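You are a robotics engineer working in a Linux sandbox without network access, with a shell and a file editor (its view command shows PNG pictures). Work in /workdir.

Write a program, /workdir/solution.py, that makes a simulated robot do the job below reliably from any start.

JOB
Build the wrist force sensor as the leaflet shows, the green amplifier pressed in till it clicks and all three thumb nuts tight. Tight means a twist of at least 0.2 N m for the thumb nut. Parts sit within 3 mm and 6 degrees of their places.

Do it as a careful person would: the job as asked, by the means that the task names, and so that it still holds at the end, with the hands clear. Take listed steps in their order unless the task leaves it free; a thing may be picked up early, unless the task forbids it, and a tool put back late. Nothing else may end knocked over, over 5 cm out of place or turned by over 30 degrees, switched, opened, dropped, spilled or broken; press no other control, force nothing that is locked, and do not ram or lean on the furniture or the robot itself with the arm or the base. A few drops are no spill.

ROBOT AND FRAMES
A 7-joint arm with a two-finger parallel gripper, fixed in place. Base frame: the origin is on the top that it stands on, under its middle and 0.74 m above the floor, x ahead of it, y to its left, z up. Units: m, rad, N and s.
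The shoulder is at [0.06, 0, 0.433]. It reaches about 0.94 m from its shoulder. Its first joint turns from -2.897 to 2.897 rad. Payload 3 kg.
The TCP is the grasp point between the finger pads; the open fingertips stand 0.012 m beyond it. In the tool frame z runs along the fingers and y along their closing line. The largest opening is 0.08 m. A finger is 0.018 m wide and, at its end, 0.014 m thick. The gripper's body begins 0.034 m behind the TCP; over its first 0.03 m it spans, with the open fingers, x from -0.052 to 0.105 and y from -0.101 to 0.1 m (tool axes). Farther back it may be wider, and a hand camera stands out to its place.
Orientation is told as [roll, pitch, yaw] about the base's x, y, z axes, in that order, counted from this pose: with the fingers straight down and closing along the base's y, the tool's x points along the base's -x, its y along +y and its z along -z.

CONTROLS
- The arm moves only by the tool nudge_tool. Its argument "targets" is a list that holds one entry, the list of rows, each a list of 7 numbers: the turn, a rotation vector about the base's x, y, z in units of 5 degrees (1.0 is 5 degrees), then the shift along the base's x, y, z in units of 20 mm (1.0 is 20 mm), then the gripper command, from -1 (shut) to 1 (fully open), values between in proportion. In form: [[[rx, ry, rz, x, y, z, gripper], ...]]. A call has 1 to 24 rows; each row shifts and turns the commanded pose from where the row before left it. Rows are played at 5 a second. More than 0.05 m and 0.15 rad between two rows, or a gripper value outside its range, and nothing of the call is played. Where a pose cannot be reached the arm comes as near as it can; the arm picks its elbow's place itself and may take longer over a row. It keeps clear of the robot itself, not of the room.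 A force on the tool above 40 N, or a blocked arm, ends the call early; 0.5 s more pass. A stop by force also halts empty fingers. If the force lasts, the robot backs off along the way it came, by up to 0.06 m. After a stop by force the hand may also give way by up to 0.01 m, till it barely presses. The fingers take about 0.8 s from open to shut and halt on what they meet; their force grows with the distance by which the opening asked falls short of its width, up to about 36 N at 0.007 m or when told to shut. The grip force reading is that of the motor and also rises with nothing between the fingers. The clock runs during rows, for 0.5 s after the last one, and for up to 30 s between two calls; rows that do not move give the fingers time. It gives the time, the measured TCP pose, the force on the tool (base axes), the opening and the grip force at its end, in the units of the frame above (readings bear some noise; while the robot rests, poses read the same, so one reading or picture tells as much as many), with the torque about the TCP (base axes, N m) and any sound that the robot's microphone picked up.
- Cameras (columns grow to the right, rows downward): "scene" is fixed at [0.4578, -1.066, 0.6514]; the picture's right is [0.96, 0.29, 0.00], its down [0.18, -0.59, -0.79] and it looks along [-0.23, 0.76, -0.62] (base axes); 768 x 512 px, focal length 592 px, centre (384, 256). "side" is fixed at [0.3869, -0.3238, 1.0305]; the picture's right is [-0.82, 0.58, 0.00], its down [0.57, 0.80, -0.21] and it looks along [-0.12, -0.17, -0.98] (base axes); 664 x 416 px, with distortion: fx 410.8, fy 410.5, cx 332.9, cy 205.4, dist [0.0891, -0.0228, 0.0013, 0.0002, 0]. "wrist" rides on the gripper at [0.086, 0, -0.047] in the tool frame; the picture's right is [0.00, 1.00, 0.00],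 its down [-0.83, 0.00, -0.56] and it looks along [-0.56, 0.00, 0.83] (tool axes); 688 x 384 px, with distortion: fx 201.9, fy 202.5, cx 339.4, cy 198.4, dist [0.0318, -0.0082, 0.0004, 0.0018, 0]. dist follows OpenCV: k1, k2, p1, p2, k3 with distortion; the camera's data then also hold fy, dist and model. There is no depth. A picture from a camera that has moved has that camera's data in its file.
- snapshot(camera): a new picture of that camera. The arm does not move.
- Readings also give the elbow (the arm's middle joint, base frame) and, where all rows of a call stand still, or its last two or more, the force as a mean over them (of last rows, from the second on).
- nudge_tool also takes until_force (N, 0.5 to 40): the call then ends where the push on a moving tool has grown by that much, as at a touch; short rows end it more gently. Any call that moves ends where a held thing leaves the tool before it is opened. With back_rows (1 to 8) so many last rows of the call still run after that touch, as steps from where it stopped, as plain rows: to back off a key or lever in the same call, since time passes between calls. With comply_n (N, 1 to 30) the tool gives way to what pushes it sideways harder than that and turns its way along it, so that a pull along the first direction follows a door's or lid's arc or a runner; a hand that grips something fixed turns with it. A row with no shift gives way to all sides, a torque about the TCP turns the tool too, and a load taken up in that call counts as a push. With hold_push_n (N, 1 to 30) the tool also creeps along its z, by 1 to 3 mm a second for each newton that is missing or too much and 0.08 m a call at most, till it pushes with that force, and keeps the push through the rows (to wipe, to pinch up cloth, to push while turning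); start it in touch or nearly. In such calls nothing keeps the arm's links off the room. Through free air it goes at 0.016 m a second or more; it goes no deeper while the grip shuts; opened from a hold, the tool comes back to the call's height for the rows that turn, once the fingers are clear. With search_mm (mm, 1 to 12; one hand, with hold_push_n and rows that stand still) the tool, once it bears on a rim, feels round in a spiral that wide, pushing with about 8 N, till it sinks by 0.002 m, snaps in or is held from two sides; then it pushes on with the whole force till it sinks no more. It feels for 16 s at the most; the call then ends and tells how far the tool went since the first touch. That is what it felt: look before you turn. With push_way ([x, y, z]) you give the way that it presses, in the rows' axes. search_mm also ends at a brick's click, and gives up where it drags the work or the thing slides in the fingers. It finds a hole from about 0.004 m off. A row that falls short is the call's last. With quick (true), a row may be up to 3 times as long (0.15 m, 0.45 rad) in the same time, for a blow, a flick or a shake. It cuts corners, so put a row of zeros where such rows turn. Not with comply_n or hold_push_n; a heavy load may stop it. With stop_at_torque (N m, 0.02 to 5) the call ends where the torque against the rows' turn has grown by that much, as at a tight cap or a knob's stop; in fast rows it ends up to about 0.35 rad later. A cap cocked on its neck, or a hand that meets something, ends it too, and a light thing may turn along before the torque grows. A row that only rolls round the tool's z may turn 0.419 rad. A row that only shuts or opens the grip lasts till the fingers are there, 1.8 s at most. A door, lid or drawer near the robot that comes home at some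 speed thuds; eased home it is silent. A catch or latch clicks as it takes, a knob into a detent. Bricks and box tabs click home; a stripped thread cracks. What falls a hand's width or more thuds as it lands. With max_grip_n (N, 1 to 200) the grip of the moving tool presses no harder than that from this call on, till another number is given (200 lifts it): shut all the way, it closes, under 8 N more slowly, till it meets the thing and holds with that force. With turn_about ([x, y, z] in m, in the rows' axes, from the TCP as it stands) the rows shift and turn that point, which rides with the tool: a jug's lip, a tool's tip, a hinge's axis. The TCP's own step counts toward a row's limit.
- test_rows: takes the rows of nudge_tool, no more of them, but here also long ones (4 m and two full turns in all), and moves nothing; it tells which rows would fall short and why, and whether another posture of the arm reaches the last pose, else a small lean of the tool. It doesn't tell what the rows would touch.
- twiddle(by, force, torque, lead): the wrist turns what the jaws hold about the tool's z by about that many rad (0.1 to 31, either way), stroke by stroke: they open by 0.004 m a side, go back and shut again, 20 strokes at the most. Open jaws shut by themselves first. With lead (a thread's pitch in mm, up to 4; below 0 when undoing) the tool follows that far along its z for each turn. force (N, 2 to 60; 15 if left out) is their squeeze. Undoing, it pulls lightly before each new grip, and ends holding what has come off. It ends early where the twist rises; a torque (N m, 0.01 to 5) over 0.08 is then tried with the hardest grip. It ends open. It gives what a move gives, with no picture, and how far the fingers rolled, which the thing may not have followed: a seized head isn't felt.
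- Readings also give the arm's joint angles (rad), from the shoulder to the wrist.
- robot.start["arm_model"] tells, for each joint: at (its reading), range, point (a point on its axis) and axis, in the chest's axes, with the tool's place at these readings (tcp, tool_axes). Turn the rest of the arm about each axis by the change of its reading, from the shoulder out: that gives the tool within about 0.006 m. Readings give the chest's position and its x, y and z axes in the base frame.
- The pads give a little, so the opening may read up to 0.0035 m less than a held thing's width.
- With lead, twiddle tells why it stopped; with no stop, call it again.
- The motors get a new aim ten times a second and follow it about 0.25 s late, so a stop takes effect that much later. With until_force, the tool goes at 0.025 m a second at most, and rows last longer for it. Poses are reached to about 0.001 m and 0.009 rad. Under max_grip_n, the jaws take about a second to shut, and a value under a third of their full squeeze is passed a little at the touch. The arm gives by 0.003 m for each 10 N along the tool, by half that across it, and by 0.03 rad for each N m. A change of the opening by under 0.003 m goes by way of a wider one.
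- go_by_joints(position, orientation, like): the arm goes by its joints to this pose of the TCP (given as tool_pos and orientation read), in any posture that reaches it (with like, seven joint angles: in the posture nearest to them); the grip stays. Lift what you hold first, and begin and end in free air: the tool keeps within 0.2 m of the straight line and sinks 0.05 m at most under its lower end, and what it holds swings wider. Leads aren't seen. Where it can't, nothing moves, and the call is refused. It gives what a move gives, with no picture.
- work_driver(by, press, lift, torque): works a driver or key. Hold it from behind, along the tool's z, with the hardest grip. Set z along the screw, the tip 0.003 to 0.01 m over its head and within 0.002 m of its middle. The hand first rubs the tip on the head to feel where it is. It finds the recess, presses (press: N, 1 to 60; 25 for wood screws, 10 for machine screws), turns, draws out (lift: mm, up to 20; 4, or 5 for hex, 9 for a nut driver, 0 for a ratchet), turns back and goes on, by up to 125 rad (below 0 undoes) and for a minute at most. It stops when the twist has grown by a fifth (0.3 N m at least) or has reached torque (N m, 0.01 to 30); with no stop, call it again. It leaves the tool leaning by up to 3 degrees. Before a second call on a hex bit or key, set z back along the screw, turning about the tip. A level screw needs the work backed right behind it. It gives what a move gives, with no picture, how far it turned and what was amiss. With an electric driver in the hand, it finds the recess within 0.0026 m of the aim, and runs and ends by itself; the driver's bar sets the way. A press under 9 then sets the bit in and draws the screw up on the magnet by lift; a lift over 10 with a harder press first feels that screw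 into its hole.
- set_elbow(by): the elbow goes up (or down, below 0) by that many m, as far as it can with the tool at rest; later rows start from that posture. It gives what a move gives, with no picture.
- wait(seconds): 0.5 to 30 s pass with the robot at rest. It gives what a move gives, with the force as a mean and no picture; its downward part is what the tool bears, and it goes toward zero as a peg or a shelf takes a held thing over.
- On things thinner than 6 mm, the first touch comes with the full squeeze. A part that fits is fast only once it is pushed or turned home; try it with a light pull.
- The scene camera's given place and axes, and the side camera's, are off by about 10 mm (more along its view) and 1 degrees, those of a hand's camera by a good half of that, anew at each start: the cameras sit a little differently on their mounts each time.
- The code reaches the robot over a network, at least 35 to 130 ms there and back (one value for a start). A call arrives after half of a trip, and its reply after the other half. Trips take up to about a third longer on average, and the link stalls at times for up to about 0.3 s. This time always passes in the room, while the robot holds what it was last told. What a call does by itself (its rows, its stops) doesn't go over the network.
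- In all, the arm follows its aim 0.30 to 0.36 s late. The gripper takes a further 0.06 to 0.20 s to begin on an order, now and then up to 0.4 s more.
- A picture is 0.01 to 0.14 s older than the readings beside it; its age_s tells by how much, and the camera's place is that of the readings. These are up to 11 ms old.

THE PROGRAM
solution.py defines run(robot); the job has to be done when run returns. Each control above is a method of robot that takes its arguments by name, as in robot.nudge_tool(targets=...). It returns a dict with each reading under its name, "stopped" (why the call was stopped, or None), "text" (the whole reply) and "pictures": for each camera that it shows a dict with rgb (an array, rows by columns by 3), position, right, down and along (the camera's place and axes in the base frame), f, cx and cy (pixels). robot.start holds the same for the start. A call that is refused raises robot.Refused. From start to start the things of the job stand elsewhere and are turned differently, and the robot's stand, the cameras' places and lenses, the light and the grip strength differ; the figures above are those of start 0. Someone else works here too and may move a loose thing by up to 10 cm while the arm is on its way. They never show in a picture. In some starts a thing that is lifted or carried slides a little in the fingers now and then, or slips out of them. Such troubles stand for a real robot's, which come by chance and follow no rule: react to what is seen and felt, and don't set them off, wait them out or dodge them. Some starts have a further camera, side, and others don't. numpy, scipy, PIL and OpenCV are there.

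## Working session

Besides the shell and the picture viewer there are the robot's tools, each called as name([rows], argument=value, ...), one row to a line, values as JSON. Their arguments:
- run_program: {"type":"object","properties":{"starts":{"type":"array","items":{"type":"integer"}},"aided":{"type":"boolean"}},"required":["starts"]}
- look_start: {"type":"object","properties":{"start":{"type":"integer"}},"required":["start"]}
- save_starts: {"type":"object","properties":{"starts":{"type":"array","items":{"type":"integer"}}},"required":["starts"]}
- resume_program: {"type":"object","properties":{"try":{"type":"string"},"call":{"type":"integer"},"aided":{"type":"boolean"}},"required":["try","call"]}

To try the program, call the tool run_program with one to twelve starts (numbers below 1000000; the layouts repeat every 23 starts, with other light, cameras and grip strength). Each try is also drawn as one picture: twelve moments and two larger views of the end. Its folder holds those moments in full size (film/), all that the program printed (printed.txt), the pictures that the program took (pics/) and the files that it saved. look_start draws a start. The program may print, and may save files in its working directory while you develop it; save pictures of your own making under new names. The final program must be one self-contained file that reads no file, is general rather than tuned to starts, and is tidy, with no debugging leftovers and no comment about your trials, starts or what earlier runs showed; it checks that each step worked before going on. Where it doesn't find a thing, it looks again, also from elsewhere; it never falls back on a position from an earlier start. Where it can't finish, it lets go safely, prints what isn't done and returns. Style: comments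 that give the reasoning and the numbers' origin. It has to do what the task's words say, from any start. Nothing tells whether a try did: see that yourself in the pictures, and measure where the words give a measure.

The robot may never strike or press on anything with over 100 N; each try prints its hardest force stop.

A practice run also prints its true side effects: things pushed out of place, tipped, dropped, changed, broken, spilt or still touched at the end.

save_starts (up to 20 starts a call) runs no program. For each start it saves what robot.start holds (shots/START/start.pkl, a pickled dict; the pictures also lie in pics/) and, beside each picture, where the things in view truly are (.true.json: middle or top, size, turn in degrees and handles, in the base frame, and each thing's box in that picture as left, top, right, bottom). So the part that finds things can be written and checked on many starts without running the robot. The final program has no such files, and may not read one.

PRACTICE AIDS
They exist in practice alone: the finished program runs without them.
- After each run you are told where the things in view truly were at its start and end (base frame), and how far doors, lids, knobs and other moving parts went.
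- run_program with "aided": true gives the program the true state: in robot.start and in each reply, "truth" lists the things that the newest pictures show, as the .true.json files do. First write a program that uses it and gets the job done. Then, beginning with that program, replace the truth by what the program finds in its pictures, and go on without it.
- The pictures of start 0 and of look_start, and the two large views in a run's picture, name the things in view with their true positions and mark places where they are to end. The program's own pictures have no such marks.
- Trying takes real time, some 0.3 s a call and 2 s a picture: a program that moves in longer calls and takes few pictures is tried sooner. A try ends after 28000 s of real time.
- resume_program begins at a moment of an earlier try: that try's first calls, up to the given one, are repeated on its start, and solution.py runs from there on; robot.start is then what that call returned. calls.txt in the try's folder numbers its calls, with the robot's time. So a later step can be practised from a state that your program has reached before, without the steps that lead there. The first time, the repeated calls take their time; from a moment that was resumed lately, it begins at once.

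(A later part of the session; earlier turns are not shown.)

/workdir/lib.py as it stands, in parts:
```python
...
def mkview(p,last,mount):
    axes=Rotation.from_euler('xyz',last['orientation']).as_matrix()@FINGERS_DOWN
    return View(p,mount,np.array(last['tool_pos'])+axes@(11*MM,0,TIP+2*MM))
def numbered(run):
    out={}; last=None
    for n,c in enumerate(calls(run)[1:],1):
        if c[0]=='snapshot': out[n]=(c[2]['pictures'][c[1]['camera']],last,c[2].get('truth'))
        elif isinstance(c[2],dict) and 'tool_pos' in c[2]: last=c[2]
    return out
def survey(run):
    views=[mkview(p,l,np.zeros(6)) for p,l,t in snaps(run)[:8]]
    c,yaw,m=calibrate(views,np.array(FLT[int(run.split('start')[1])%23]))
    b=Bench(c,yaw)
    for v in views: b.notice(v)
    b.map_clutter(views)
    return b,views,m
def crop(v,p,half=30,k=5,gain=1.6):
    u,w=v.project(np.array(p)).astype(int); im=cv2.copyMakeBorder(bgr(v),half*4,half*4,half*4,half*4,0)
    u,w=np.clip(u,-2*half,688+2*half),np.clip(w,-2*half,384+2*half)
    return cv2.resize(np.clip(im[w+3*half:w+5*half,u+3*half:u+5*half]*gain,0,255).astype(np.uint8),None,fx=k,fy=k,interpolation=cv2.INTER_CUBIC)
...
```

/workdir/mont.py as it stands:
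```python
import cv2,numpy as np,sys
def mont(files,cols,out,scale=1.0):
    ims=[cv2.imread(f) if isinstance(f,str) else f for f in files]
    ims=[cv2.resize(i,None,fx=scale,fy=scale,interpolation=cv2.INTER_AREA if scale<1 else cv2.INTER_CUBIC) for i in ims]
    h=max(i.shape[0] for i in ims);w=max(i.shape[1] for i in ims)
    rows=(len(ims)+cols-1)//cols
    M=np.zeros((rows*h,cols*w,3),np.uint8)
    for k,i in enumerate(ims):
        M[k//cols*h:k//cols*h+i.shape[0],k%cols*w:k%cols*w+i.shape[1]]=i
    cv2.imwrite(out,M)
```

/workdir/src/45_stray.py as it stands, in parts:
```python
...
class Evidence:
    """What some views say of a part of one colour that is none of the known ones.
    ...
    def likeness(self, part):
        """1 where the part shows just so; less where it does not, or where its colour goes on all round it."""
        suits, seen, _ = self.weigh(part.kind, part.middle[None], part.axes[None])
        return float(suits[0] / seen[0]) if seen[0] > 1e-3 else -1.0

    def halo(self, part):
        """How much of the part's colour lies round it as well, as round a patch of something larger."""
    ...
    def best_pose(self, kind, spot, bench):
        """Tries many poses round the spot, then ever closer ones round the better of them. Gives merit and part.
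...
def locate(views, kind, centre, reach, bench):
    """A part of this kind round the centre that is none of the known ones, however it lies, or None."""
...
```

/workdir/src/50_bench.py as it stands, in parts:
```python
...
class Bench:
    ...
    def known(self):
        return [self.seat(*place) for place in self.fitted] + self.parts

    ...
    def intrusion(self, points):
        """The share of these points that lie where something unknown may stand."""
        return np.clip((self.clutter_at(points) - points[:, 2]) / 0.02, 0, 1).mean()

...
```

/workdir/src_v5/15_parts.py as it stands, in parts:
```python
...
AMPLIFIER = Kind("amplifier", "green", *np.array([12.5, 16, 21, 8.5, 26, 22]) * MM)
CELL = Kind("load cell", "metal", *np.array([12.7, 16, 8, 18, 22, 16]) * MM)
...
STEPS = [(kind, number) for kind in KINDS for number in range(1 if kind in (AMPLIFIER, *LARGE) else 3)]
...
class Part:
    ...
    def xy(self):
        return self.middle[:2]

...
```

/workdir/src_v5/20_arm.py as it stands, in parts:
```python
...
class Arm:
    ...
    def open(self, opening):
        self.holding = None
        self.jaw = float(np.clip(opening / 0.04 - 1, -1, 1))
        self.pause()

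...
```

run_program(starts=[0,7,2,4,13,18], aided=true)

```text
start 0: the program ran to its end; ended at 2215 s after 1184 calls; force stops 0; side effects: none; picture: runs/030_start0/film.png
truly, at the start (base frame, m): load cell middle [0.271, -0.097, 0.013], turned 140.0 degrees; load cap middle [0.388, -0.374, 0.006], turned -122.0 degrees; preload bush middle [0.37, -0.264, 0.008], turned 47.0 degrees; load cell middle [0.223, -0.197, 0.013], turned 167.0 degrees; load cap middle [0.267, -0.23, 0.006], turned 11.0 degrees; preload bush middle [0.387, -0.425, 0.008], turned 64.0 degrees; load cell middle [0.092, -0.403, 0.013], turned -10.0 degrees; load cap middle [0.39, -0.215, 0.006], turned -107.0 degrees; preload bush middle [0.25, -0.291, 0.008], turned 110.0 degrees; housing ring middle [0.347, -0.6, 0.015], turned 95.0 degrees; tool plate middle [0.187, -0.552, 0.011], turned -168.0 degrees; amplifier module middle [0.091, -0.33, 0.008], turned -86.0 degrees; thumb nut middle [0.07, -0.192, 0.008], turned -95.0 degrees; thumb nut middle [0.359, -0.109, 0.008], turned -55.0 degrees; thumb nut middle [0.319, -0.264, 0.008], turned 125.0 degrees; sensor flange middle [0.235, -0.395, 0.039], turned 90.0 degrees
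truly, at the end (base frame, m): load cell middle [0.253, -0.428, 0.029], turned 141.0 degrees; load cap middle [0.253, -0.362, 0.041], turned -29.0 degrees; preload bush middle [0.214, -0.431, 0.061], turned 68.0 degrees; load cell middle [0.197, -0.394, 0.029], turned -170.0 degrees; load cap middle [0.197, -0.395, 0.041], turned 60.0 degrees; preload bush middle [0.278, -0.395, 0.061], turned 34.0 degrees; load cell middle [0.254, -0.362, 0.029], turned -49.0 degrees; load cap middle [0.254, -0.428, 0.041], turned -109.0 degrees; preload bush middle [0.214, -0.359, 0.061], turned -65.0 degrees; housing ring middle [0.234, -0.395, 0.031], turned 94.0 degrees; tool plate middle [0.235, -0.395, 0.057], turned -150.0 degrees; amplifier module middle [0.235, -0.395, 0.03], turned -180.0 degrees; thumb nut middle [0.07, -0.192, 0.008], turned -95.0 degrees; thumb nut middle [0.359, -0.109, 0.008], turned -55.0 degrees; thumb nut middle [0.319, -0.264, 0.008], turned 125.0 degrees; sensor flange middle [0.235, -0.395, 0.039], turned 90.0 degrees
Not done, as dev stop: thumb nut 1, thumb nut 2, thumb nut 3, tightening.

start 7: the program ran to its end; ended at 2617 s after 1367 calls; force stops 0; side effects: none; picture: runs/030_start7/film.png
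truly, at the start (base frame, m): load cell middle [0.278, -0.154, 0.013], turned -52.0 degrees; load cap middle [0.085, -0.433, 0.006], turned 40.0 degrees; preload bush middle [0.134, -0.427, 0.008], turned -39.0 degrees; load cell middle [0.401, -0.437, 0.013], turned -29.0 degrees; load cap middle [0.226, -0.153, 0.006], turned 71.0 degrees; preload bush middle [0.372, -0.087, 0.008], turned -17.0 degrees; load cell middle [0.225, -0.284, 0.013], turned -83.0 degrees; load cap middle [0.326, -0.462, 0.006], turned 2.0 degrees; preload bush middle [0.173, -0.187, 0.008], turned 117.0 degrees; housing ring middle [0.314, -0.577, 0.015], turned 90.0 degrees; tool plate middle [0.156, -0.553, 0.011], turned 85.0 degrees; amplifier module middle [0.373, -0.339, 0.008], turned 79.0 degrees; thumb nut middle [0.281, -0.261, 0.008], turned -146.0 degrees; thumb nut middle [0.366, -0.255, 0.008], turned -65.0 degrees; thumb nut middle [0.118, -0.372, 0.008], turned -7.0 degrees; sensor flange middle [0.235, -0.395, 0.039], turned 90.0 degrees
truly, at the end (base frame, m): load cell middle [0.255, -0.428, 0.029], turned -93.0 degrees; load cap middle [0.255, -0.362, 0.04], turned 71.0 degrees; preload bush middle [0.278, -0.395, 0.061], turned 99.0 degrees; load cell middle [0.197, -0.395, 0.029], turned 72.0 degrees; load cap middle [0.255, -0.428, 0.041], turned 79.0 degrees; preload bush middle [0.215, -0.431, 0.061], turned -66.0 degrees; load cell middle [0.255, -0.362, 0.029], turned 60.0 degrees; load cap middle [0.196, -0.395, 0.04], turned -56.0 degrees; preload bush middle [0.215, -0.359, 0.061], turned 111.0 degrees; housing ring middle [0.234, -0.396, 0.031], turned 89.0 degrees; tool plate middle [0.235, -0.394, 0.057], turned 90.0 degrees; thumb nut middle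 [0.281, -0.261, 0.008], turned -146.0 degrees; thumb nut middle [0.366, -0.255, 0.008], turned -65.0 degrees; thumb nut middle [0.118, -0.372, 0.008], turned -7.0 degrees; sensor flange middle [0.235, -0.395, 0.039], turned 90.0 degrees; tennis ball middle [0.262, -0.713, 0.037], turned 70.0 degrees
Not done, as dev stop: thumb nut 1, thumb nut 2, thumb nut 3, tightening.

start 2: the program ran to its end; ended at 2255 s after 1197 calls; force stops 0; side effects: none; picture: runs/030_start2/film.png
truly, at the start (base frame, m): load cell middle [0.273, 0.11, 0.013], turned -50.0 degrees; load cap middle [0.237, 0.361, 0.006], turned 81.0 degrees; preload bush middle [0.284, 0.185, 0.008], turned -168.0 degrees; load cell middle [0.234, 0.29, 0.013], turned 97.0 degrees; load cap middle [0.357, 0.394, 0.006], turned 29.0 degrees; preload bush middle [0.437, 0.362, 0.008], turned 87.0 degrees; load cell middle [0.289, 0.302, 0.013], turned 107.0 degrees; load cap middle [0.139, 0.253, 0.006], turned -48.0 degrees; preload bush middle [0.335, 0.142, 0.008], turned -2.0 degrees; housing ring middle [0.566, 0.356, 0.015], turned -13.0 degrees; tool plate middle [0.553, 0.18, 0.011], turned -172.0 degrees; amplifier module middle [0.385, 0.06, 0.008], turned -165.0 degrees; thumb nut middle [0.423, 0.111, 0.008], turned -170.0 degrees; thumb nut middle [0.074, 0.381, 0.008], turned 87.0 degrees; thumb nut middle [0.311, 0.376, 0.008], turned 176.0 degrees; sensor flange middle [0.395, 0.235, 0.039], turned 180.0 degrees
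truly, at the end (base frame, m): load cell middle [0.396, 0.197, 0.029], turned -45.0 degrees; load cap middle [0.396, 0.198, 0.041], turned -118.0 degrees; preload bush middle [0.395, 0.276, 0.061], turned -138.0 degrees; load cell middle [0.428, 0.254, 0.029], turned -105.0 degrees; load cap middle [0.362, 0.254, 0.041], turned 15.0 degrees; preload bush middle [0.432, 0.214, 0.061], turned -174.0 degrees; load cell middle [0.362, 0.254, 0.029], turned 90.0 degrees; load cap middle [0.428, 0.254, 0.04], turned -37.0 degrees; preload bush middle [0.359, 0.214, 0.061], turned -52.0 degrees; housing ring middle [0.395, 0.234, 0.031], turned -13.0 degrees; tool plate middle [0.396, 0.236, 0.057], turned -180.0 degrees; amplifier module middle [0.395, 0.235, 0.03], turned -90.0 degrees; thumb nut middle [0.423, 0.111, 0.008], turned -170.0 degrees; thumb nut middle [0.074, 0.381, 0.008], turned 87.0 degrees; thumb nut middle [0.311, 0.376, 0.008], turned 176.0 degrees; sensor flange middle [0.395, 0.235, 0.039], turned 180.0 degrees
Not done, as dev stop: thumb nut 1, thumb nut 2, thumb nut 3, tightening.

start 4: the program ran to its end; ended at 632 s after 332 calls; force stops 0; side effects: none; picture: runs/030_start4/film.png
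truly, at the start (base frame, m): load cell middle [0.565, -0.369, 0.013], turned -72.0 degrees; load cap middle [0.37, -0.392, 0.006], turned -38.0 degrees; preload bush middle [0.31, -0.396, 0.008], turned -136.0 degrees; load cell middle [0.654, -0.264, 0.013], turned -162.0 degrees; load cap middle [0.542, -0.425, 0.006], turned 21.0 degrees; preload bush middle [0.559, -0.272, 0.008], turned 134.0 degrees; load cell middle [0.574, -0.173, 0.013], turned -52.0 degrees; load cap middle [0.363, -0.455, 0.006], turned -12.0 degrees; preload bush middle [0.466, -0.249, 0.008], turned -62.0 degrees; housing ring middle [0.188, -0.38, 0.015], turned 30.0 degrees; tool plate middle [0.192, -0.199, 0.011], turned 14.0 degrees; amplifier module middle [0.318, -0.165, 0.008], turned -51.0 degrees; thumb nut middle [0.451, -0.306, 0.008], turned 6.0 degrees; thumb nut middle [0.497, -0.431, 0.008], turned -61.0 degrees; thumb nut middle [0.418, -0.135, 0.008], turned 94.0 degrees; tennis ball middle [0.026, -0.269, 0.037], turned 1.0 degrees
truly, at the end (base frame, m): load cell middle [0.584, -0.256, 0.011], turned -156.0 degrees; load cap middle [0.37, -0.392, 0.006], turned -38.0 degrees; preload bush middle [0.31, -0.396, 0.008], turned -136.0 degrees; load cell middle [0.354, -0.248, 0.029], turned 91.0 degrees; load cap middle [0.542, -0.425, 0.006], turned 21.0 degrees; preload bush middle [0.559, -0.272, 0.008], turned 134.0 degrees; load cell middle [0.387, -0.305, 0.029], turned -50.0 degrees; load cap middle [0.363, -0.455, 0.006], turned -12.0 degrees; preload bush middle [0.466, -0.249, 0.008], turned -62.0 degrees; housing ring middle [0.188, -0.38, 0.015], turned 30.0 degrees; tool plate middle [0.192, -0.199, 0.011], turned 14.0 degrees; amplifier module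 middle [0.355, -0.285, 0.03], turned -90.0 degrees; thumb nut middle [0.451, -0.306, 0.008], turned 6.0 degrees; thumb nut middle [0.497, -0.431, 0.008], turned -61.0 degrees; thumb nut middle [0.418, -0.135, 0.008], turned 94.0 degrees; sensor flange middle [0.355, -0.285, 0.039], turned 0.0 degrees
Not done, as the hand cannot get at the load cell: load cell 3, load cap 1, load cap 2, load cap 3, housing ring 1, tool plate 1, preload bush 1, preload bush 2, preload bush 3, thumb nut 1, thumb nut 2, thumb nut 3, tightening.

start 13: the program ran to its end; ended at 2171 s after 1152 calls; force stops 2, the hardest at 40 N; side effects: none; picture: runs/030_start13/film.png
truly, at the start (base frame, m): load cell middle [0.337, -0.079, 0.013], turned 44.0 degrees; load cap middle [0.257, -0.151, 0.006], turned -12.0 degrees; preload bush middle [0.386, -0.368, 0.008], turned 156.0 degrees; load cell middle [0.219, -0.22, 0.013], turned -61.0 degrees; load cap middle [0.276, -0.244, 0.006], turned -35.0 degrees; preload bush middle [0.349, -0.428, 0.008], turned -26.0 degrees; load cell middle [0.243, -0.288, 0.013], turned 78.0 degrees; load cap middle [0.165, -0.25, 0.006], turned -125.0 degrees; preload bush middle [0.12, -0.335, 0.008], turned -111.0 degrees; housing ring middle [0.312, -0.548, 0.015], turned -79.0 degrees; tool plate middle [0.125, -0.606, 0.011], turned -86.0 degrees; amplifier module middle [0.07, -0.323, 0.008], turned 126.0 degrees; thumb nut middle [0.114, -0.425, 0.008], turned -42.0 degrees; thumb nut middle [0.408, -0.43, 0.008], turned -59.0 degrees; thumb nut middle [0.347, -0.27, 0.008], turned -80.0 degrees
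truly, at the end (base frame, m): load cell middle [0.255, -0.428, 0.029], turned 86.0 degrees; load cap middle [0.255, -0.428, 0.04], turned -2.0 degrees; preload bush middle [0.215, -0.358, 0.061], turned -142.0 degrees; load cell middle [0.254, -0.362, 0.029], turned -76.0 degrees; load cap middle [0.197, -0.395, 0.04], turned 33.0 degrees; preload bush middle [0.215, -0.432, 0.061], turned 98.0 degrees; load cell middle [0.197, -0.395, 0.029], turned -50.0 degrees; load cap middle [0.254, -0.363, 0.041], turned -125.0 degrees; preload bush middle [0.278, -0.395, 0.061], turned -111.0 degrees; housing ring middle [0.236, -0.395, 0.031], turned -82.0 degrees; tool plate middle [0.235, -0.395, 0.057], turned -30.0 degrees; amplifier module middle [0.235, -0.395, 0.03], turned -179.0 degrees; thumb nut middle [0.114, -0.425, 0.008], turned -42.0 degrees; thumb nut middle [0.408, -0.43, 0.008], turned -59.0 degrees; thumb nut middle [0.347, -0.27, 0.008], turned -80.0 degrees; sensor flange middle [0.235, -0.395, 0.039], turned 90.0 degrees
Not done, as dev stop: thumb nut 1, thumb nut 2, thumb nut 3, tightening.

start 18: the program ran to its end; ended at 2572 s after 1308 calls; force stops 0; side effects: none; picture: runs/030_start18/film.png
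truly, at the start (base frame, m): load cell middle [0.47, 0.174, 0.013], turned 159.0 degrees; load cap middle [0.355, 0.139, 0.006], turned -20.0 degrees; preload bush middle [0.08, 0.341, 0.008], turned 132.0 degrees; load cell middle [0.304, 0.454, 0.013], turned -110.0 degrees; load cap middle [0.015, 0.424, 0.006], turned 102.0 degrees; preload bush middle [0.248, 0.317, 0.008], turned 177.0 degrees; load cell middle [0.02, 0.353, 0.013], turned 42.0 degrees; load cap middle [0.128, 0.236, 0.006], turned 52.0 degrees; preload bush middle [0.354, 0.472, 0.008], turned -151.0 degrees; housing ring middle [0.529, 0.368, 0.015], turned 115.0 degrees; tool plate middle [0.572, 0.19, 0.011], turned 172.0 degrees; amplifier module middle [0.402, 0.109, 0.008], turned -31.0 degrees; thumb nut middle [0.35, 0.393, 0.008], turned -52.0 degrees; thumb nut middle [0.255, 0.417, 0.008], turned 124.0 degrees; thumb nut middle [0.299, 0.174, 0.008], turned 89.0 degrees; sensor flange middle [0.345, 0.285, 0.039], turned 180.0 degrees
truly, at the end (base frame, m): load cell middle [0.346, 0.247, 0.029], turned 48.0 degrees; load cap middle [0.313, 0.305, 0.04], turned -64.0 degrees; preload bush middle [0.381, 0.264, 0.061], turned 127.0 degrees; load cell middle [0.313, 0.305, 0.029], turned -110.0 degrees; load cap middle [0.378, 0.305, 0.041], turned -135.0 degrees; preload bush middle [0.308, 0.264, 0.061], turned 142.0 degrees; load cell middle [0.378, 0.305, 0.029], turned -102.0 degrees; preload bush middle [0.345, 0.326, 0.061], turned -159.0 degrees; housing ring middle [0.345, 0.286, 0.031], turned 112.0 degrees; tool plate middle [0.345, 0.286, 0.057], turned -180.0 degrees; amplifier module middle [0.345, 0.285, 0.03], turned 1.0 degrees; thumb nut middle [0.35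, 0.393, 0.008], turned -52.0 degrees; thumb nut middle [0.255, 0.417, 0.008], turned 124.0 degrees; thumb nut middle [0.299, 0.174, 0.008], turned 89.0 degrees; sensor flange middle [0.345, 0.285, 0.039], turned -180.0 degrees; tennis ball middle [0.673, 0.323, 0.037], turned -178.0 degrees
Not done, as dev stop: thumb nut 1, thumb nut 2, thumb nut 3, tightening.
```

```bash
cd /workdir; cat > tilts.py <<'E'
import sys,re,collections
C=collections.Counter()
for r in sys.argv[1:]:
    kind=None; out=[]
    for l in open(f'runs/{r}/out.txt'):
        if l.startswith('RES locate'): kind=l.split('[')[0].split()[-1][:4]; out.append('.')
        elif l.startswith('RES truth'):
            t=int(re.search(r'tilt (\d+)',l)[1]); f=int(l.split()[-1]); d=abs(t-f)
            if kind=='bush': d=min(d,abs(180-t-f))
            c=eval(re.search(r'\[.*?\]',l)[0]); g=[float(x) for x in re.search(r'found \[(.*?)\]',l)[1].split()]
            e=((c[0]-g[0])**2+(c[1]-g[1])**2)**.5*1000
            out[-1]=f'{t}'+(f'(!{f})' if d>20 else '')+(f'(e{e:.0f})' if e>2.5+3*(kind=='cell') else ''); C[kind,round(t/45)*45,d>20]+=1
        elif l.startswith('RES ---- topple'): out.append('| '+l.split()[-2][:4]+':')
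        elif l.startswith('RES DROPPED'): out.append('DROP')
        elif l.startswith('RES search'): out.append('srch')
        elif l.startswith('RES top ') : out.append('top'+re.search(r' (-?\d+\.\d+) \[',l)[1])
        elif 'limit at 40' in l: out.append('F40')
    print(r[4:],' '.join(out))
print(sorted(C.items()))
E
python tilts.py $(cd runs; ls -d 030*); grep -h "RES hollow" runs/030*/out.txt | paste - - | grep -v "\[\]" | cut -c1-120 | head -50
```

```text
start0 | ampl: 90 0 | cell: 90 90(e6) 0 top0.4 | cell: 90 0 top0.4 | cell: 90 0 srch top0.4 | cap: 90 0 top1.2 | cap: 90 0 top1.3 | cap: 90 180 90 0 top1.2 | bush: 90 180 | bush: 90 0 | bush: 90 0
start13 | ampl: 90 0 | cell: 90 90 0 top0.1 | cell: 90 0 top0.3 | cell: 90 90 0 srch top0.3 | cap: 90 F40 180 90 F40 0 top1.3 | cap: 0 top1.1 | cap: 90 0 top1.2 | bush: 90 180 | bush: 90 180 | bush: 180
start18 | ampl: 0 | cell: 137 90 0 top0.2 | cell: 90 137 90 0 top0.2 | cell: 90 0 top0.4 | cap: 90 0 top1.2 | cap: 90 180 90 0 srch top1.1 | cap: 90 180 90 0 top1.2 | bush: 90 0 | bush: 90 180 | bush: 90 0 srch
start2 | ampl: 90 180 90 0 | cell: . 0 top0.3 | cell: 90(e6) 0 srch top0.4 | cell: 90(e6) 0 top0.3 | cap: 90 0 top1.2 | cap: 90 0 top1.1 | cap: 90 0 top1.2 | bush: 90 0 | bush: 90 90 . 0 | bush: 90 90 180
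start4 | ampl: 0 | cell: 137 top0.2 | cell: . . 90 90 0 top0.1 | cell:
start7 | ampl: 90 180 90 0 | cell: 90 0 top0.2 | cell: 90 136 . . . . . . . . 90 0 top0.2 | cell: 90 90 0 srch top0.2 | cap: . 0 top1.1 | cap: 90 0 top1.3 | cap: 90 0 top1.1 srch | bush: 90 0 | bush: 90 0 | bush: 90 0 srch
[(('ampl', 0, False), 6), (('ampl', 90, False), 6), (('ampl', 180, False), 2), (('bush', 0, False), 9), (('bush', 90, False), 16), (('bush', 180, False), 6), (('cap', 0, False), 15), (('cap', 90, False), 17), (('cap', 180, False), 4), (('cell', 0, False), 16), (('cell', 90, False), 22), (('cell', 135, False), 4)]
RES hollow 1 [0.09 0.09]	RES hollow -1 [0.74 0.61]
RES hollow 1 [0.15 0.09]	RES hollow -1 [0.8  0.68]
RES hollow 1 [0.17 0.06]	RES hollow -1 [0.67 0.74]
RES hollow 1 [0.03 0.12]	RES hollow -1 [0.73]
RES hollow 1 [0.17 0.1 ]	RES hollow -1 [0.55 0.5 ]
RES hollow 1 [0.14]	RES hollow -1 [0.46]
RES hollow 1 [0.17 0.18]	RES hollow -1 [0.69 0.6 ]
RES hollow 1 [0.18 0.2 ]	RES hollow -1 [0.68 0.61]
RES hollow 1 [0.44]	RES hollow -1 [0.14]
RES hollow 1 [0.1]	RES hollow -1 [0.24]
RES hollow 1 [0.16 0.13]	RES hollow -1 [0.64 0.48]
RES hollow 1 [0.17 0.15]	RES hollow -1 [0.63 0.55]
RES hollow 1 [0.18]	RES hollow -1 [0.55]
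RES hollow 1 [0.13]	RES hollow -1 [0.64]
```

```bash
cd /workdir; grep "RES\|REFUSED" runs/030_start4/out.txt | sed -n '/topple load cell/,$p' | cut -c1-200 | grep -v "RES way" | head -70; echo; grep -B7 -A3 "limit at 40" runs/030_start13/out.txt | cut -c1-230
```

```text
RES ---- topple load cell True
RES plan load cell [ 565.3 -370.8    8. ] 0 [0. 0.] 0.018 0.4 [-0.6  0.7 -0.   1.9 -0.   0.6 -0.6]
RES plan load cell [ 564.4 -369.7    8. ] 180 [  0. -25.] 0.0351 19.17 [-1.3  0.7  0.5  2.2  0.   0.  -0.9]
RES grip load cell 24.5 25.1 12.6
RES locate load cell [('cell', [585.5, -257.8, 14.6], 133, 0.87), ('cell', [495.0, -436.7, 15.0], 136, -0.13), ('cell', [547.1, -318.9, 8.0], 0, -0.99), ('cell', [558.7, -479.3, 14.1], 38, 0.41)]
RES truth [0.584, -0.256, 0.011] tilt 137 yaw -156.0 found [ 0.5855 -0.2578  0.0146] 133
RES ---- step load cell 0 flip
RES plan load cell [ 573.9 -172.4    8. ] 0 [330.   0.] 0.018 0.4 [-0.3  0.5 -0.   2.2 -0.   0.4  0.2]
RES grip load cell 6.6 8.0 29.5
RES down load cell [-1.28  0.29 -0.2 ] [ 0.5 -0.9  1.2] True
RES top load cell 0.2 [ 0.  -0.6  1.3]
RES shows load cell 0.69
RES recentre 1 [-0.19  0.34 -1.48] 0.72 0.74
RES fitted load cell 0 290.7
RES ---- topple load cell True
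RES plan load cell [ 653.5 -265.7    8. ] 0 [0. 0.] 0.018 0.4 [-0.4  0.7 -0.   1.8 -0.   0.6 -0.4]
RES plan load cell [ 653.8 -263.7    8. ] 180 [-180.  -25.] 0.0351 19.21 [-0.3  1.1 -0.1  1.  -0.1  1.4 -3.5]
RES grip load cell 24.2 25.1 13.0
RES high way
RES put down [ 668. -244.   19.] [-135.   50.]
RES locate load cell [('cell', [674.0, -239.0, 12.6], 90, 0.57), ('cell', [494.7, -441.7, 14.4], 124, -0.31), ('cell', [722.7, -411.2, 13.4], 84, 0.59), ('cell', [542.0, -432.2, 16.5], 148, -0.95)]
RES locate load cell [('cell', [673.7, -239.1, 12.8], 91, 0.79), ('cell', [684.5, -490.8, 13.6], 101, -1.2), ('cell', [628.1, -495.8, 11.7], 19, 0.13), ('cell', [611.6, -558.8, 14.4], 132, 0.04)]
RES locate load cell [('cell', [673.9, -239.3, 12.7], 89, 0.59), ('cell', [510.4, -445.3, 14.0], 106, -0.35), ('cell', [721.4, -411.8, 12.7], 89, 0.59), ('cell', [538.3, -430.1, 16.9], 153, -0.84)]
RES truth [0.671, -0.242, 0.013] tilt 90 yaw -45.0 found [ 0.6739 -0.2393  0.0127] 89
RES plan load cell [ 673.9 -239.3   12.7] 91 [44. 40.] 0.0352 5.79 [ 0.   1.2 -0.3  1.1 -0.3  1.4 -0.8]
RES grip load cell 24.2 25.2 12.3
RES put down [ 677. -219.   21.] [ 44. -25.]
RES locate load cell [('cell', [698.2, -201.5, 12.7], 90, 0.88), ('cell', [558.5, -365.8, 13.2], 96, 0.23), ('cell', [575.6, -421.5, 14.3], 112, -0.02), ('cell', [521.5, -39.8, 15.0], 61, 0.46)]
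RES truth [0.695, -0.204, 0.013] tilt 90 yaw -50.0 found [ 0.6982 -0.2015  0.0127] 90
RES ---- step load cell 1 flip
RES plan load cell [ 698.2 -201.5   12.7] 90 [ 39. -15.] 0.0354 5.11 [-0.6  0.8  0.2  1.9  0.2  0.4 -1.2]
RES grip load cell 24.6 25.4 12.0
RES put down [ 682. -214.   18.] [-96.  50.]
RES locate load cell [('cell', [681.2, -208.9, 8.2], 1, 0.75), ('cell', [649.5, -22.2, 13.5], 84, 0.44), ('cell', [582.7, -413.5, 14.9], 54, -0.76), ('cell', [544.9, -386.1, 13.9], 36, -1.27)]
RES truth [0.682, -0.208, 0.013] tilt 0 yaw 90.0 found [ 0.6812 -0.2089  0.0082] 1
RES plan load cell [ 681.2 -208.9    8.2] 1 [93.  0.] 0.018 0.41 [-0.3  0.8 -0.   1.8 -0.   0.6 -1.9]
RES grip load cell 6.8 8.0 19.9
RES down load cell [-0.19 -1.11 -0.  ] [-0.1  0.2  1. ] True
RES top load cell 0.1 [-0.7  0.1  0.4]
RES shows load cell 0.77
RES recentre 1 [-0.5  -0.24 -0.45] 0.72 0.68
RES fitted load cell 1 629.4
RES ---- topple load cell False

RES way None
RES high way
 #559 nudge 1061.9 (1256) [396.9, -314.3, 135.4] [-0.1, -14.9, 92.1] F [0.2, -0.6, -1.0] w 17.0 q [-1.0, 0.4, 0.2, 2.4, 0.2, 0.6, -2.6] 
 #560 go_by 1063.3 (1258) [394.7, -299.1, 134.8] [0.0, 0.2, 88.2] F [-0.6, -0.9, -0.1] w 17.0 q [-0.7, 0.4, 0.0, 2.5, -0.0, 0.2, -2.2] 
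 #561 go_by 1067.3 (1265) [395.2, -298.6, 134.9] [-0.2, 50.0, 91.9] F [1.1, 0.5, -0.4] w 17.0 q [-0.6, 0.4, 0.0, 2.5, -2.0, 0.8, -0.3] 
RES put down [ 395. -299.   15.] [92. 50.]
 #562 nudge 1072.8 (1273) [395.9, -299.3, 41.3] [-0.1, 50.0, 91.9] F [0.7, -0.9, -0.3] w 17.0 q [-0.6, 0.7, 0.0, 2.4, -2.1, 0.9, -0.1] 
 #563 nudge 1075.0 (1277) [395.5, -298.8, 14.6] [-0.2, 49.9, 91.9] F [-0.2, 0.3, 0.0] w 17.0 q [-0.6, 0.8, 0.0, 2.3, -2.1, 0.9, -0.1] STOP stopped in row 8: the force on the tool passed its limit at 40 N (the readings are from aft
 #564 nudge 1076.5 (1278) [395.4, -298.7, 14.6] [-0.2, 49.9, 91.9] F [-0.05, 0.15, 0.12] w 24.0 q [-0.6, 0.8, 0.0, 2.3, -2.1, 0.9, -0.1] 
 #565 nudge 1079.0 (1280) [395.1, -298.9, 135.5] [-0.1, 49.9, 91.9] F [0.1, -0.4, -0.6] w 24.0 q [-0.6, 0.4, 0.0, 2.5, -2.0, 0.8, -0.3] 
 #566 go_by 1082.6 (1283) [394.9, -298.2, 135.4] [0.2, 0.1, 87.7] F [-0.6, 0.2, 0.3] w 24.0 q [-0.7, 0.4, 0.0, 2.5, -0.0, 0.2, -2.2] 
--
RES grip load cap 17.1 16.9 13.3
 #627 nudge 1192.7 (1406) [392.7, -198.7, 54.6] [-0.1, 49.8, 95.4] F [0.8, -0.2, -0.2] w 17.1 q [-0.3, 0.6, 0.0, 2.5, -2.0, 0.9, -0.0] 
 #628 nudge 1194.0 (1408) [392.4, -199.6, 123.0] [-0.1, 49.7, 95.3] F [-0.3, -0.6, -0.3] w 17.1 q [-0.3, 0.4, 0.0, 2.6, -1.9, 0.8, -0.2] 
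 #629 go_by 1198.4 (1416) [391.6, -200.2, 123.4] [-0.2, 0.2, 85.3] F [-0.8, -0.1, 0.4] w 17.1 q [-0.6, 0.3, 0.0, 2.7, -0.1, 0.1, -2.0] 
RES way (4, [123, 105, 87, 69])
 #630 nudge 1200.8 (1420) [370.8, -227.4, 69.3] [-0.2, -24.9, 85.5] F [-0.2, -0.1, 0.7] w 17.1 q [-1.3, 0.6, 0.5, 2.5, 0.2, 0.4, -2.5] 
RES put down [ 371. -227.   15.] [ 85. -25.]
 #631 nudge 1204.5 (1425) [370.3, -227.1, 15.0] [-0.2, -24.9, 85.5] F [0.1, 0.3, -0.1] w 17.1 q [-1.2, 0.8, 0.4, 2.4, 0.1, 0.3, -2.5] STOP stopped in row 15: the force on the tool passed its limit at 40 N (the readings are from af
 #632 nudge 1206.0 (1427) [370.4, -226.8, 15.0] [-0.2, -24.9, 85.5] F [0.11, -0.3, 0.17] w 23.8 q [-1.2, 0.8, 0.4, 2.4, 0.1, 0.3, -2.5] 
 #633 nudge 1208.2 (1428) [370.5, -226.5, 135.1] [-0.2, -24.8, 85.5] F [0.2, 0.3, -0.6] w 23.8 q [-1.4, 0.4, 0.6, 2.6, 0.2, 0.5, -2.5] 
 #634 go_by 1210.2 (1430) [348.1, -251.2, 135.6] [0.0, 0.2, 145.1] F [-0.1, -0.1, -0.2] w 23.8 q [-0.7, 0.3, 0.0, 2.7, -0.0, 0.1, -3.2] 
```

```bash
cd /workdir; grep -n "RES\|REFUSED" runs/030_start7/out.txt | sed -n '/tilt 136/,/fitted load cell 1/p' | cut -c1-260 | grep -v "RES way" | head -40; grep -n "RES" runs/030_start2/out.txt | grep -A6 "topple load cell" | head -12 | cut -c1-200
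```

```text
472:RES truth [0.396, -0.424, 0.011] tilt 136 yaw -101.0 found [ 0.3964 -0.4273  0.0145] 133
473:RES ---- step load cell 1 flip
474:RES plan load cell [ 396.4 -427.3   14.5] 133 [92. 50.] 0.0354 12.53 [-0.7  0.5  0.   2.4 -2.1  0.7 -0.3]
483:RES grip load cell 23.8 25.4 15.2
489:RES put down [ 387. -330.   21.] [ 89. -25.]
512:RES locate load cell [('cell', [387.7, -315.9, 12.6], 90, 0.38), ('cell', [464.6, -279.4, 17.0], 154, -0.21), ('cell', [535.3, -352.2, 14.3], 132, 0.18), ('cell', [290.6, -396.0, 20.8], 129, -0.51)]
527:RES locate load cell [('cell', [388.1, -316.1, 12.7], 90, 0.83), ('cell', [287.8, -416.1, 8.1], 0, -0.23), ('cell', [293.1, -370.5, 8.2], 1, -0.26), ('cell', [213.4, -367.6, 66.2], 36, -0.16)]
548:RES locate load cell [('cell', [387.7, -315.7, 12.6], 90, 0.38), ('cell', [446.2, -277.2, 17.5], 169, -0.12), ('cell', [535.9, -347.2, 14.2], 130, 0.28), ('cell', [535.4, -180.9, 14.5], 119, 0.18)]
563:RES locate load cell [('cell', [387.8, -315.8, 12.7], 90, 0.69), ('cell', [282.1, -426.8, 8.2], 1, -0.08), ('cell', [290.2, -380.4, 8.4], 0, -0.12), ('cell', [253.0, -426.3, 24.0], 0, -0.35)]
584:RES locate load cell [('cell', [387.7, -316.0, 12.6], 90, 0.35), ('cell', [446.1, -274.2, 17.4], 173, -0.14), ('cell', [536.3, -346.9, 14.3], 130, 0.24), ('cell', [535.7, -180.8, 14.5], 119, 0.2)]
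599:RES locate load cell [('cell', [387.4, -316.0, 12.6], 90, 0.82), ('cell', [286.9, -415.4, 10.7], 13, -0.25), ('cell', [292.4, -367.9, 8.2], 1, -0.26), ('cell', [206.1, -363.0, 52.6], 32, -0.21)]
620:RES locate load cell [('cell', [387.7, -315.9, 12.6], 90, 0.36), ('cell', [446.9, -274.1, 17.3], 174, -0.14), ('cell', [536.9, -346.9, 14.3], 131, 0.23), ('cell', [542.0, -181.1, 13.0], 93, 0.18)]
629:RES locate load cell [('cell', [387.0, -315.7, 13.0], 88, 0.88), ('cell', [-43.7, -537.6, 9.9], 9, -0.17), ('cell', [-56.7, -581.8, 10.6], 13, -0.22), ('cell', [196.7, -394.7, 25.1], 5, -0.21)]
650:RES locate load cell [('cell', [387.7, -315.9, 12.6], 90, 0.8), ('cell', [481.8, -319.2, 8.0], 0, -0.49), ('cell', [490.3, -226.8, 15.3], 138, 0.43), ('cell', [287.9, -376.5, 8.2], 1, -0.18)]
651:RES truth [0.387, -0.311, 0.013] tilt 90 yaw -179.0 found [ 0.3877 -0.3159  0.0126] 90
652:RES plan load cell [ 387.7 -315.9   12.6] 90 [271. -15.] 0.0352 5.17 [-0.1  0.4 -0.5  2.7  0.  -0.   1. ]
660:RES grip load cell 24.3 25.2 15.4
665:RES put down [ 388. -331.   18.] [-89.  50.]
688:RES locate load cell [('cell', [390.6, -328.1, 8.1], 0, 0.71), ('cell', [489.5, -234.9, 16.1], 144, 0.36), ('cell', [478.8, -311.6, 8.3], 2, -0.62), ('cell', [289.4, -382.9, 8.2], 1, -0.19)]
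689:RES truth [0.39, -0.328, 0.013] tilt 0 yaw 101.0 found [ 0.3906 -0.3281  0.0081] 0
690:RES plan load cell [ 390.6 -328.1    8.1] 0 [205.   0.] 0.018 0.44 [-0.8  0.4 -0.   2.5 -0.   0.3  1.9]
701:RES grip load cell 7.0 8.0 15.6
713:RES down load cell [-0.1   0.16  0.  ] [-0.1 -0.4  0.2] True
719:RES top load cell 0.2 [-0.1 -0.5 -0.5]
724:RES shows load cell 0.87
725:RES recentre 1 [ 0.55  0.39 -0.27] 0.8 0.78
726:RES fitted load cell 1 1144.9
236:RES ---- topple load cell False
237:RES plan load cell [288.9 302.8   8. ] 0 [0. 0.] 0.018 0.4 [0.9 0.3 0.  2.7 0.  0.1 0.9]
243:RES plan load cell [289.5 302.1   8. ] 180 [-90. -25.] 0.0351 19.76 [ 1.2  0.4 -0.1  2.4 -0.2  0.7 -3.5]
251:RES grip load cell 0.0 25.1 0.1
274:RES locate load cell [('cell', [305.7, 221.6, 8.4], 2, 0.69), ('cell', [378.5, 287.7, 8.4], 1, -0.35), ('cell', [328.1, 490.5, 14.3], 126, 0.46), ('cell', [399.7, 290.7, 9.2], 6, -0.25)]
289:RES locate load cell [('cell', [305.2, 222.2, 8.2], 1, 0.64), ('cell', [381.8, 288.5, 8.4], 2, -0.24), ('cell', [435.8, 275.5, 15.0], 135, -0.59), ('cell', [395.7, 195.6, 26.5], 5, -0.32)]
290:RES truth [0.305, 0.222, 0.013] tilt 0 yaw 105.0 found [0.3052 0.2222 0.0082] 1
--
324:RES ---- topple load cell False
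325:RES plan load cell [235.3 289.9   8. ] 0 [0. 0.] 0.018 0.4 [ 1.   0.2 -0.   2.8  0.   0.1  1. ]
331:RES plan load cell [234.9 289.9   8. ] 180 [-75. -25.] 0.0353 19.25 [ 1.4  0.3 -0.2  2.6 -0.3  0.6 -3.5]
340:RES grip load cell 24.2 25.3 13.8
```

```bash
cd /workdir; sed -n 490,512p runs/030_start7/out.txt | grep snap; cat > t53.py <<'E'
from lib import *
run='030_start7'; b,_,m=survey(run); N=numbered(run)
ks=[int(l.split()[0][1:]) for l in open(f'runs/{run}/out.txt').readlines()[489:512] if 'snap' in l]
V=[mkview(*N[k][:2],m) for k in ks]; b.fitted=STEPS[:2]; b.parts=[p for p in b.parts if p.kind is not AMPLIFIER and (p.kind is not CELL or p.xy[0]<0.3)]
p=locate(V,CELL,np.array([.387,-.33]),0.2,b)
ev=Evidence(V,CELL,b.known()); p=ev.best_pose(CELL,np.array([.3877,-.3159,.0126]),b)[1]
print(ev.likeness(p),ev.halo(p),b.intrusion(p.points*(1,1,0)))
ims=[crop(v,p.middle,half=50,k=3,gain=1.2) for v in V]
for v,L in zip(V,ev.layers):
    w=copy(v); w.rgb=np.dstack([(L[...,1]>0)*200,(L[...,0]>0)*200,(L[...,0]>0)*200]).astype(np.float32); ims.append(crop(w,p.middle,half=50,k=3,gain=1))
mont(ims,4,'v_cap.png')
E
python t53.py | cut -c1-250
```

```text
 #392 snap wrist
 #397 snap wrist
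 #402 snap wrist
 #407 snap wrist
RES locate load cell [('cell', [387.7, -316.0, 12.6], 90, 0.38), ('cell', [445.9, -280.3, 17.4], 171, -0.1), ('cell', [535.1, -352.3, 14.3], 131, 0.13), ('cell', [292.1, -394.6, 19.4], 133, -0.45)]
0.3762132253000644 0.0 0.0
```

View /workdir/v_cap.png

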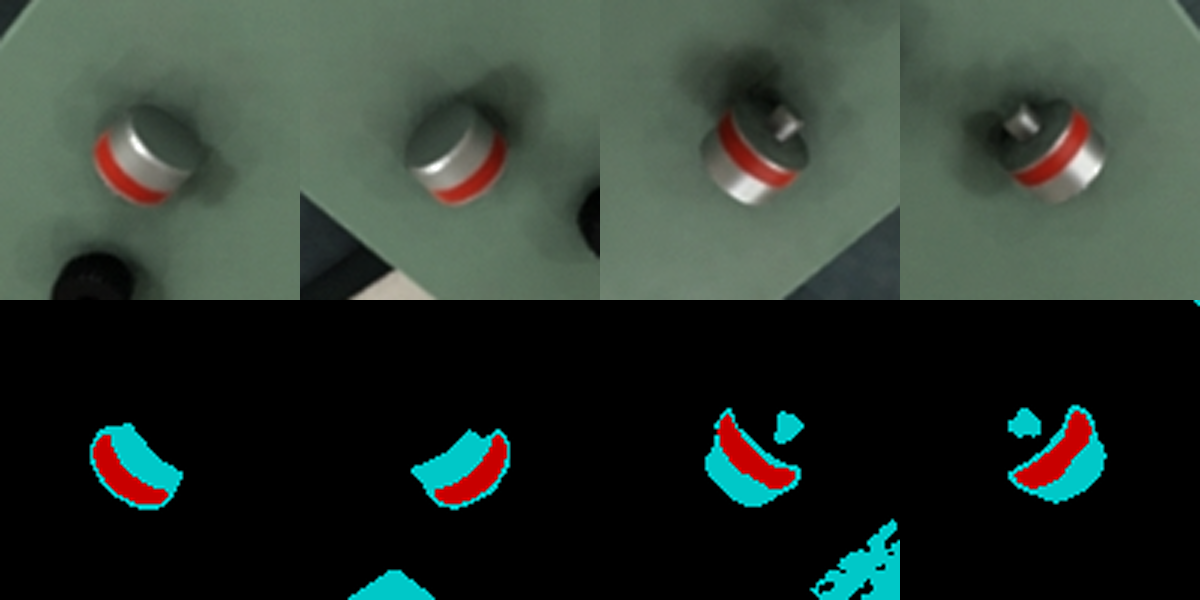

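```bash
cd /workdir; cat t20.py | head -40
```

```text
# replays every 4-view look of a run through locate, for the kind that was being sought
from lib import *
import re,lib
NAMES={'amplifier module':AMPLIFIER,'load cell':CELL,'load cap':CAP,'housing ring':RING,'tool plate':PLATE,'preload bush':BUSH,'thumb nut':NUT}
def cases(run,limit=99):
    N=numbered(run); b,_,m=survey(run); sn=[]; n=0
    for l in open(f'runs/{run}/out.txt'):
        if 'snap wrist' in l: sn.append(int(l.split()[0][1:]))
        elif l.startswith('RES fitted'):
            k=[k for k in KINDS if k.name in l][0]; b.fitted.append((k,int(l.split()[-2]))); sn=[]
        elif l.startswith('RES locate'):
            k=[k for k in KINDS if l.startswith('RES locate '+k.name)][0]
            ks=[x for x in sn[-4:] if x in N]; sn=[]
            if len(ks)<3: continue
            views=[mkview(*N[x][:2],m) for x in ks]; T={}
            for x in ks:
                t=N[x][2]; t=t['things'] if isinstance(t,dict) else t
                for u in t or []:
                    if u['name'] in NAMES: T[tuple(u['centre'])]=u
            yield ks,k,views,b,list(T.values()),np.mean([N[x][1]['tool_pos'] for x in ks],axis=0)
            n+=1
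            if n>=limit: return
if __name__=='__main__':
  lib.P=lambda *a:None
  for run in sys.argv[2:]:
    for ks,k,views,b,T,c in cases(run,int(sys.argv[1])):
        mine=[t for t in T if NAMES[t['name']] is k and not any(kk is k and apart(b.seat(kk,n).xy,t['centre'])<0.006 for kk,n in b.fitted)]
        if not mine: continue
        tgt=min(mine,key=lambda t:apart(t['centre'],c))
        b.parts=[standing(NAMES[t['name']],t['centre']) for t in T if t is not tgt and t['foot_top_z'][0]<0.002 and apart(t['centre'],tgt['centre'])>0.005]
        res=[]
        for pr in (0,0.02):
            lib.PRIOR=pr; t0=time.time()
            p=locate(views,k,c[:2],0.2 if c[2]<0.25 else 0.33,b)
            res.append('None' if p is None else f'{np.round((p.middle-tgt["centre"])*1000,1)} tilt {p.tilt/DEG:.0f}')
        print(run[4:],ks[0],k.name,'z %.2f'%c[2],'d %.2f'%apart(tgt['centre'],c),'true',tgt['centre'],tgt['tilt'],'|',' | '.join(res),'%.1fs'%(time.time()-t0))
```

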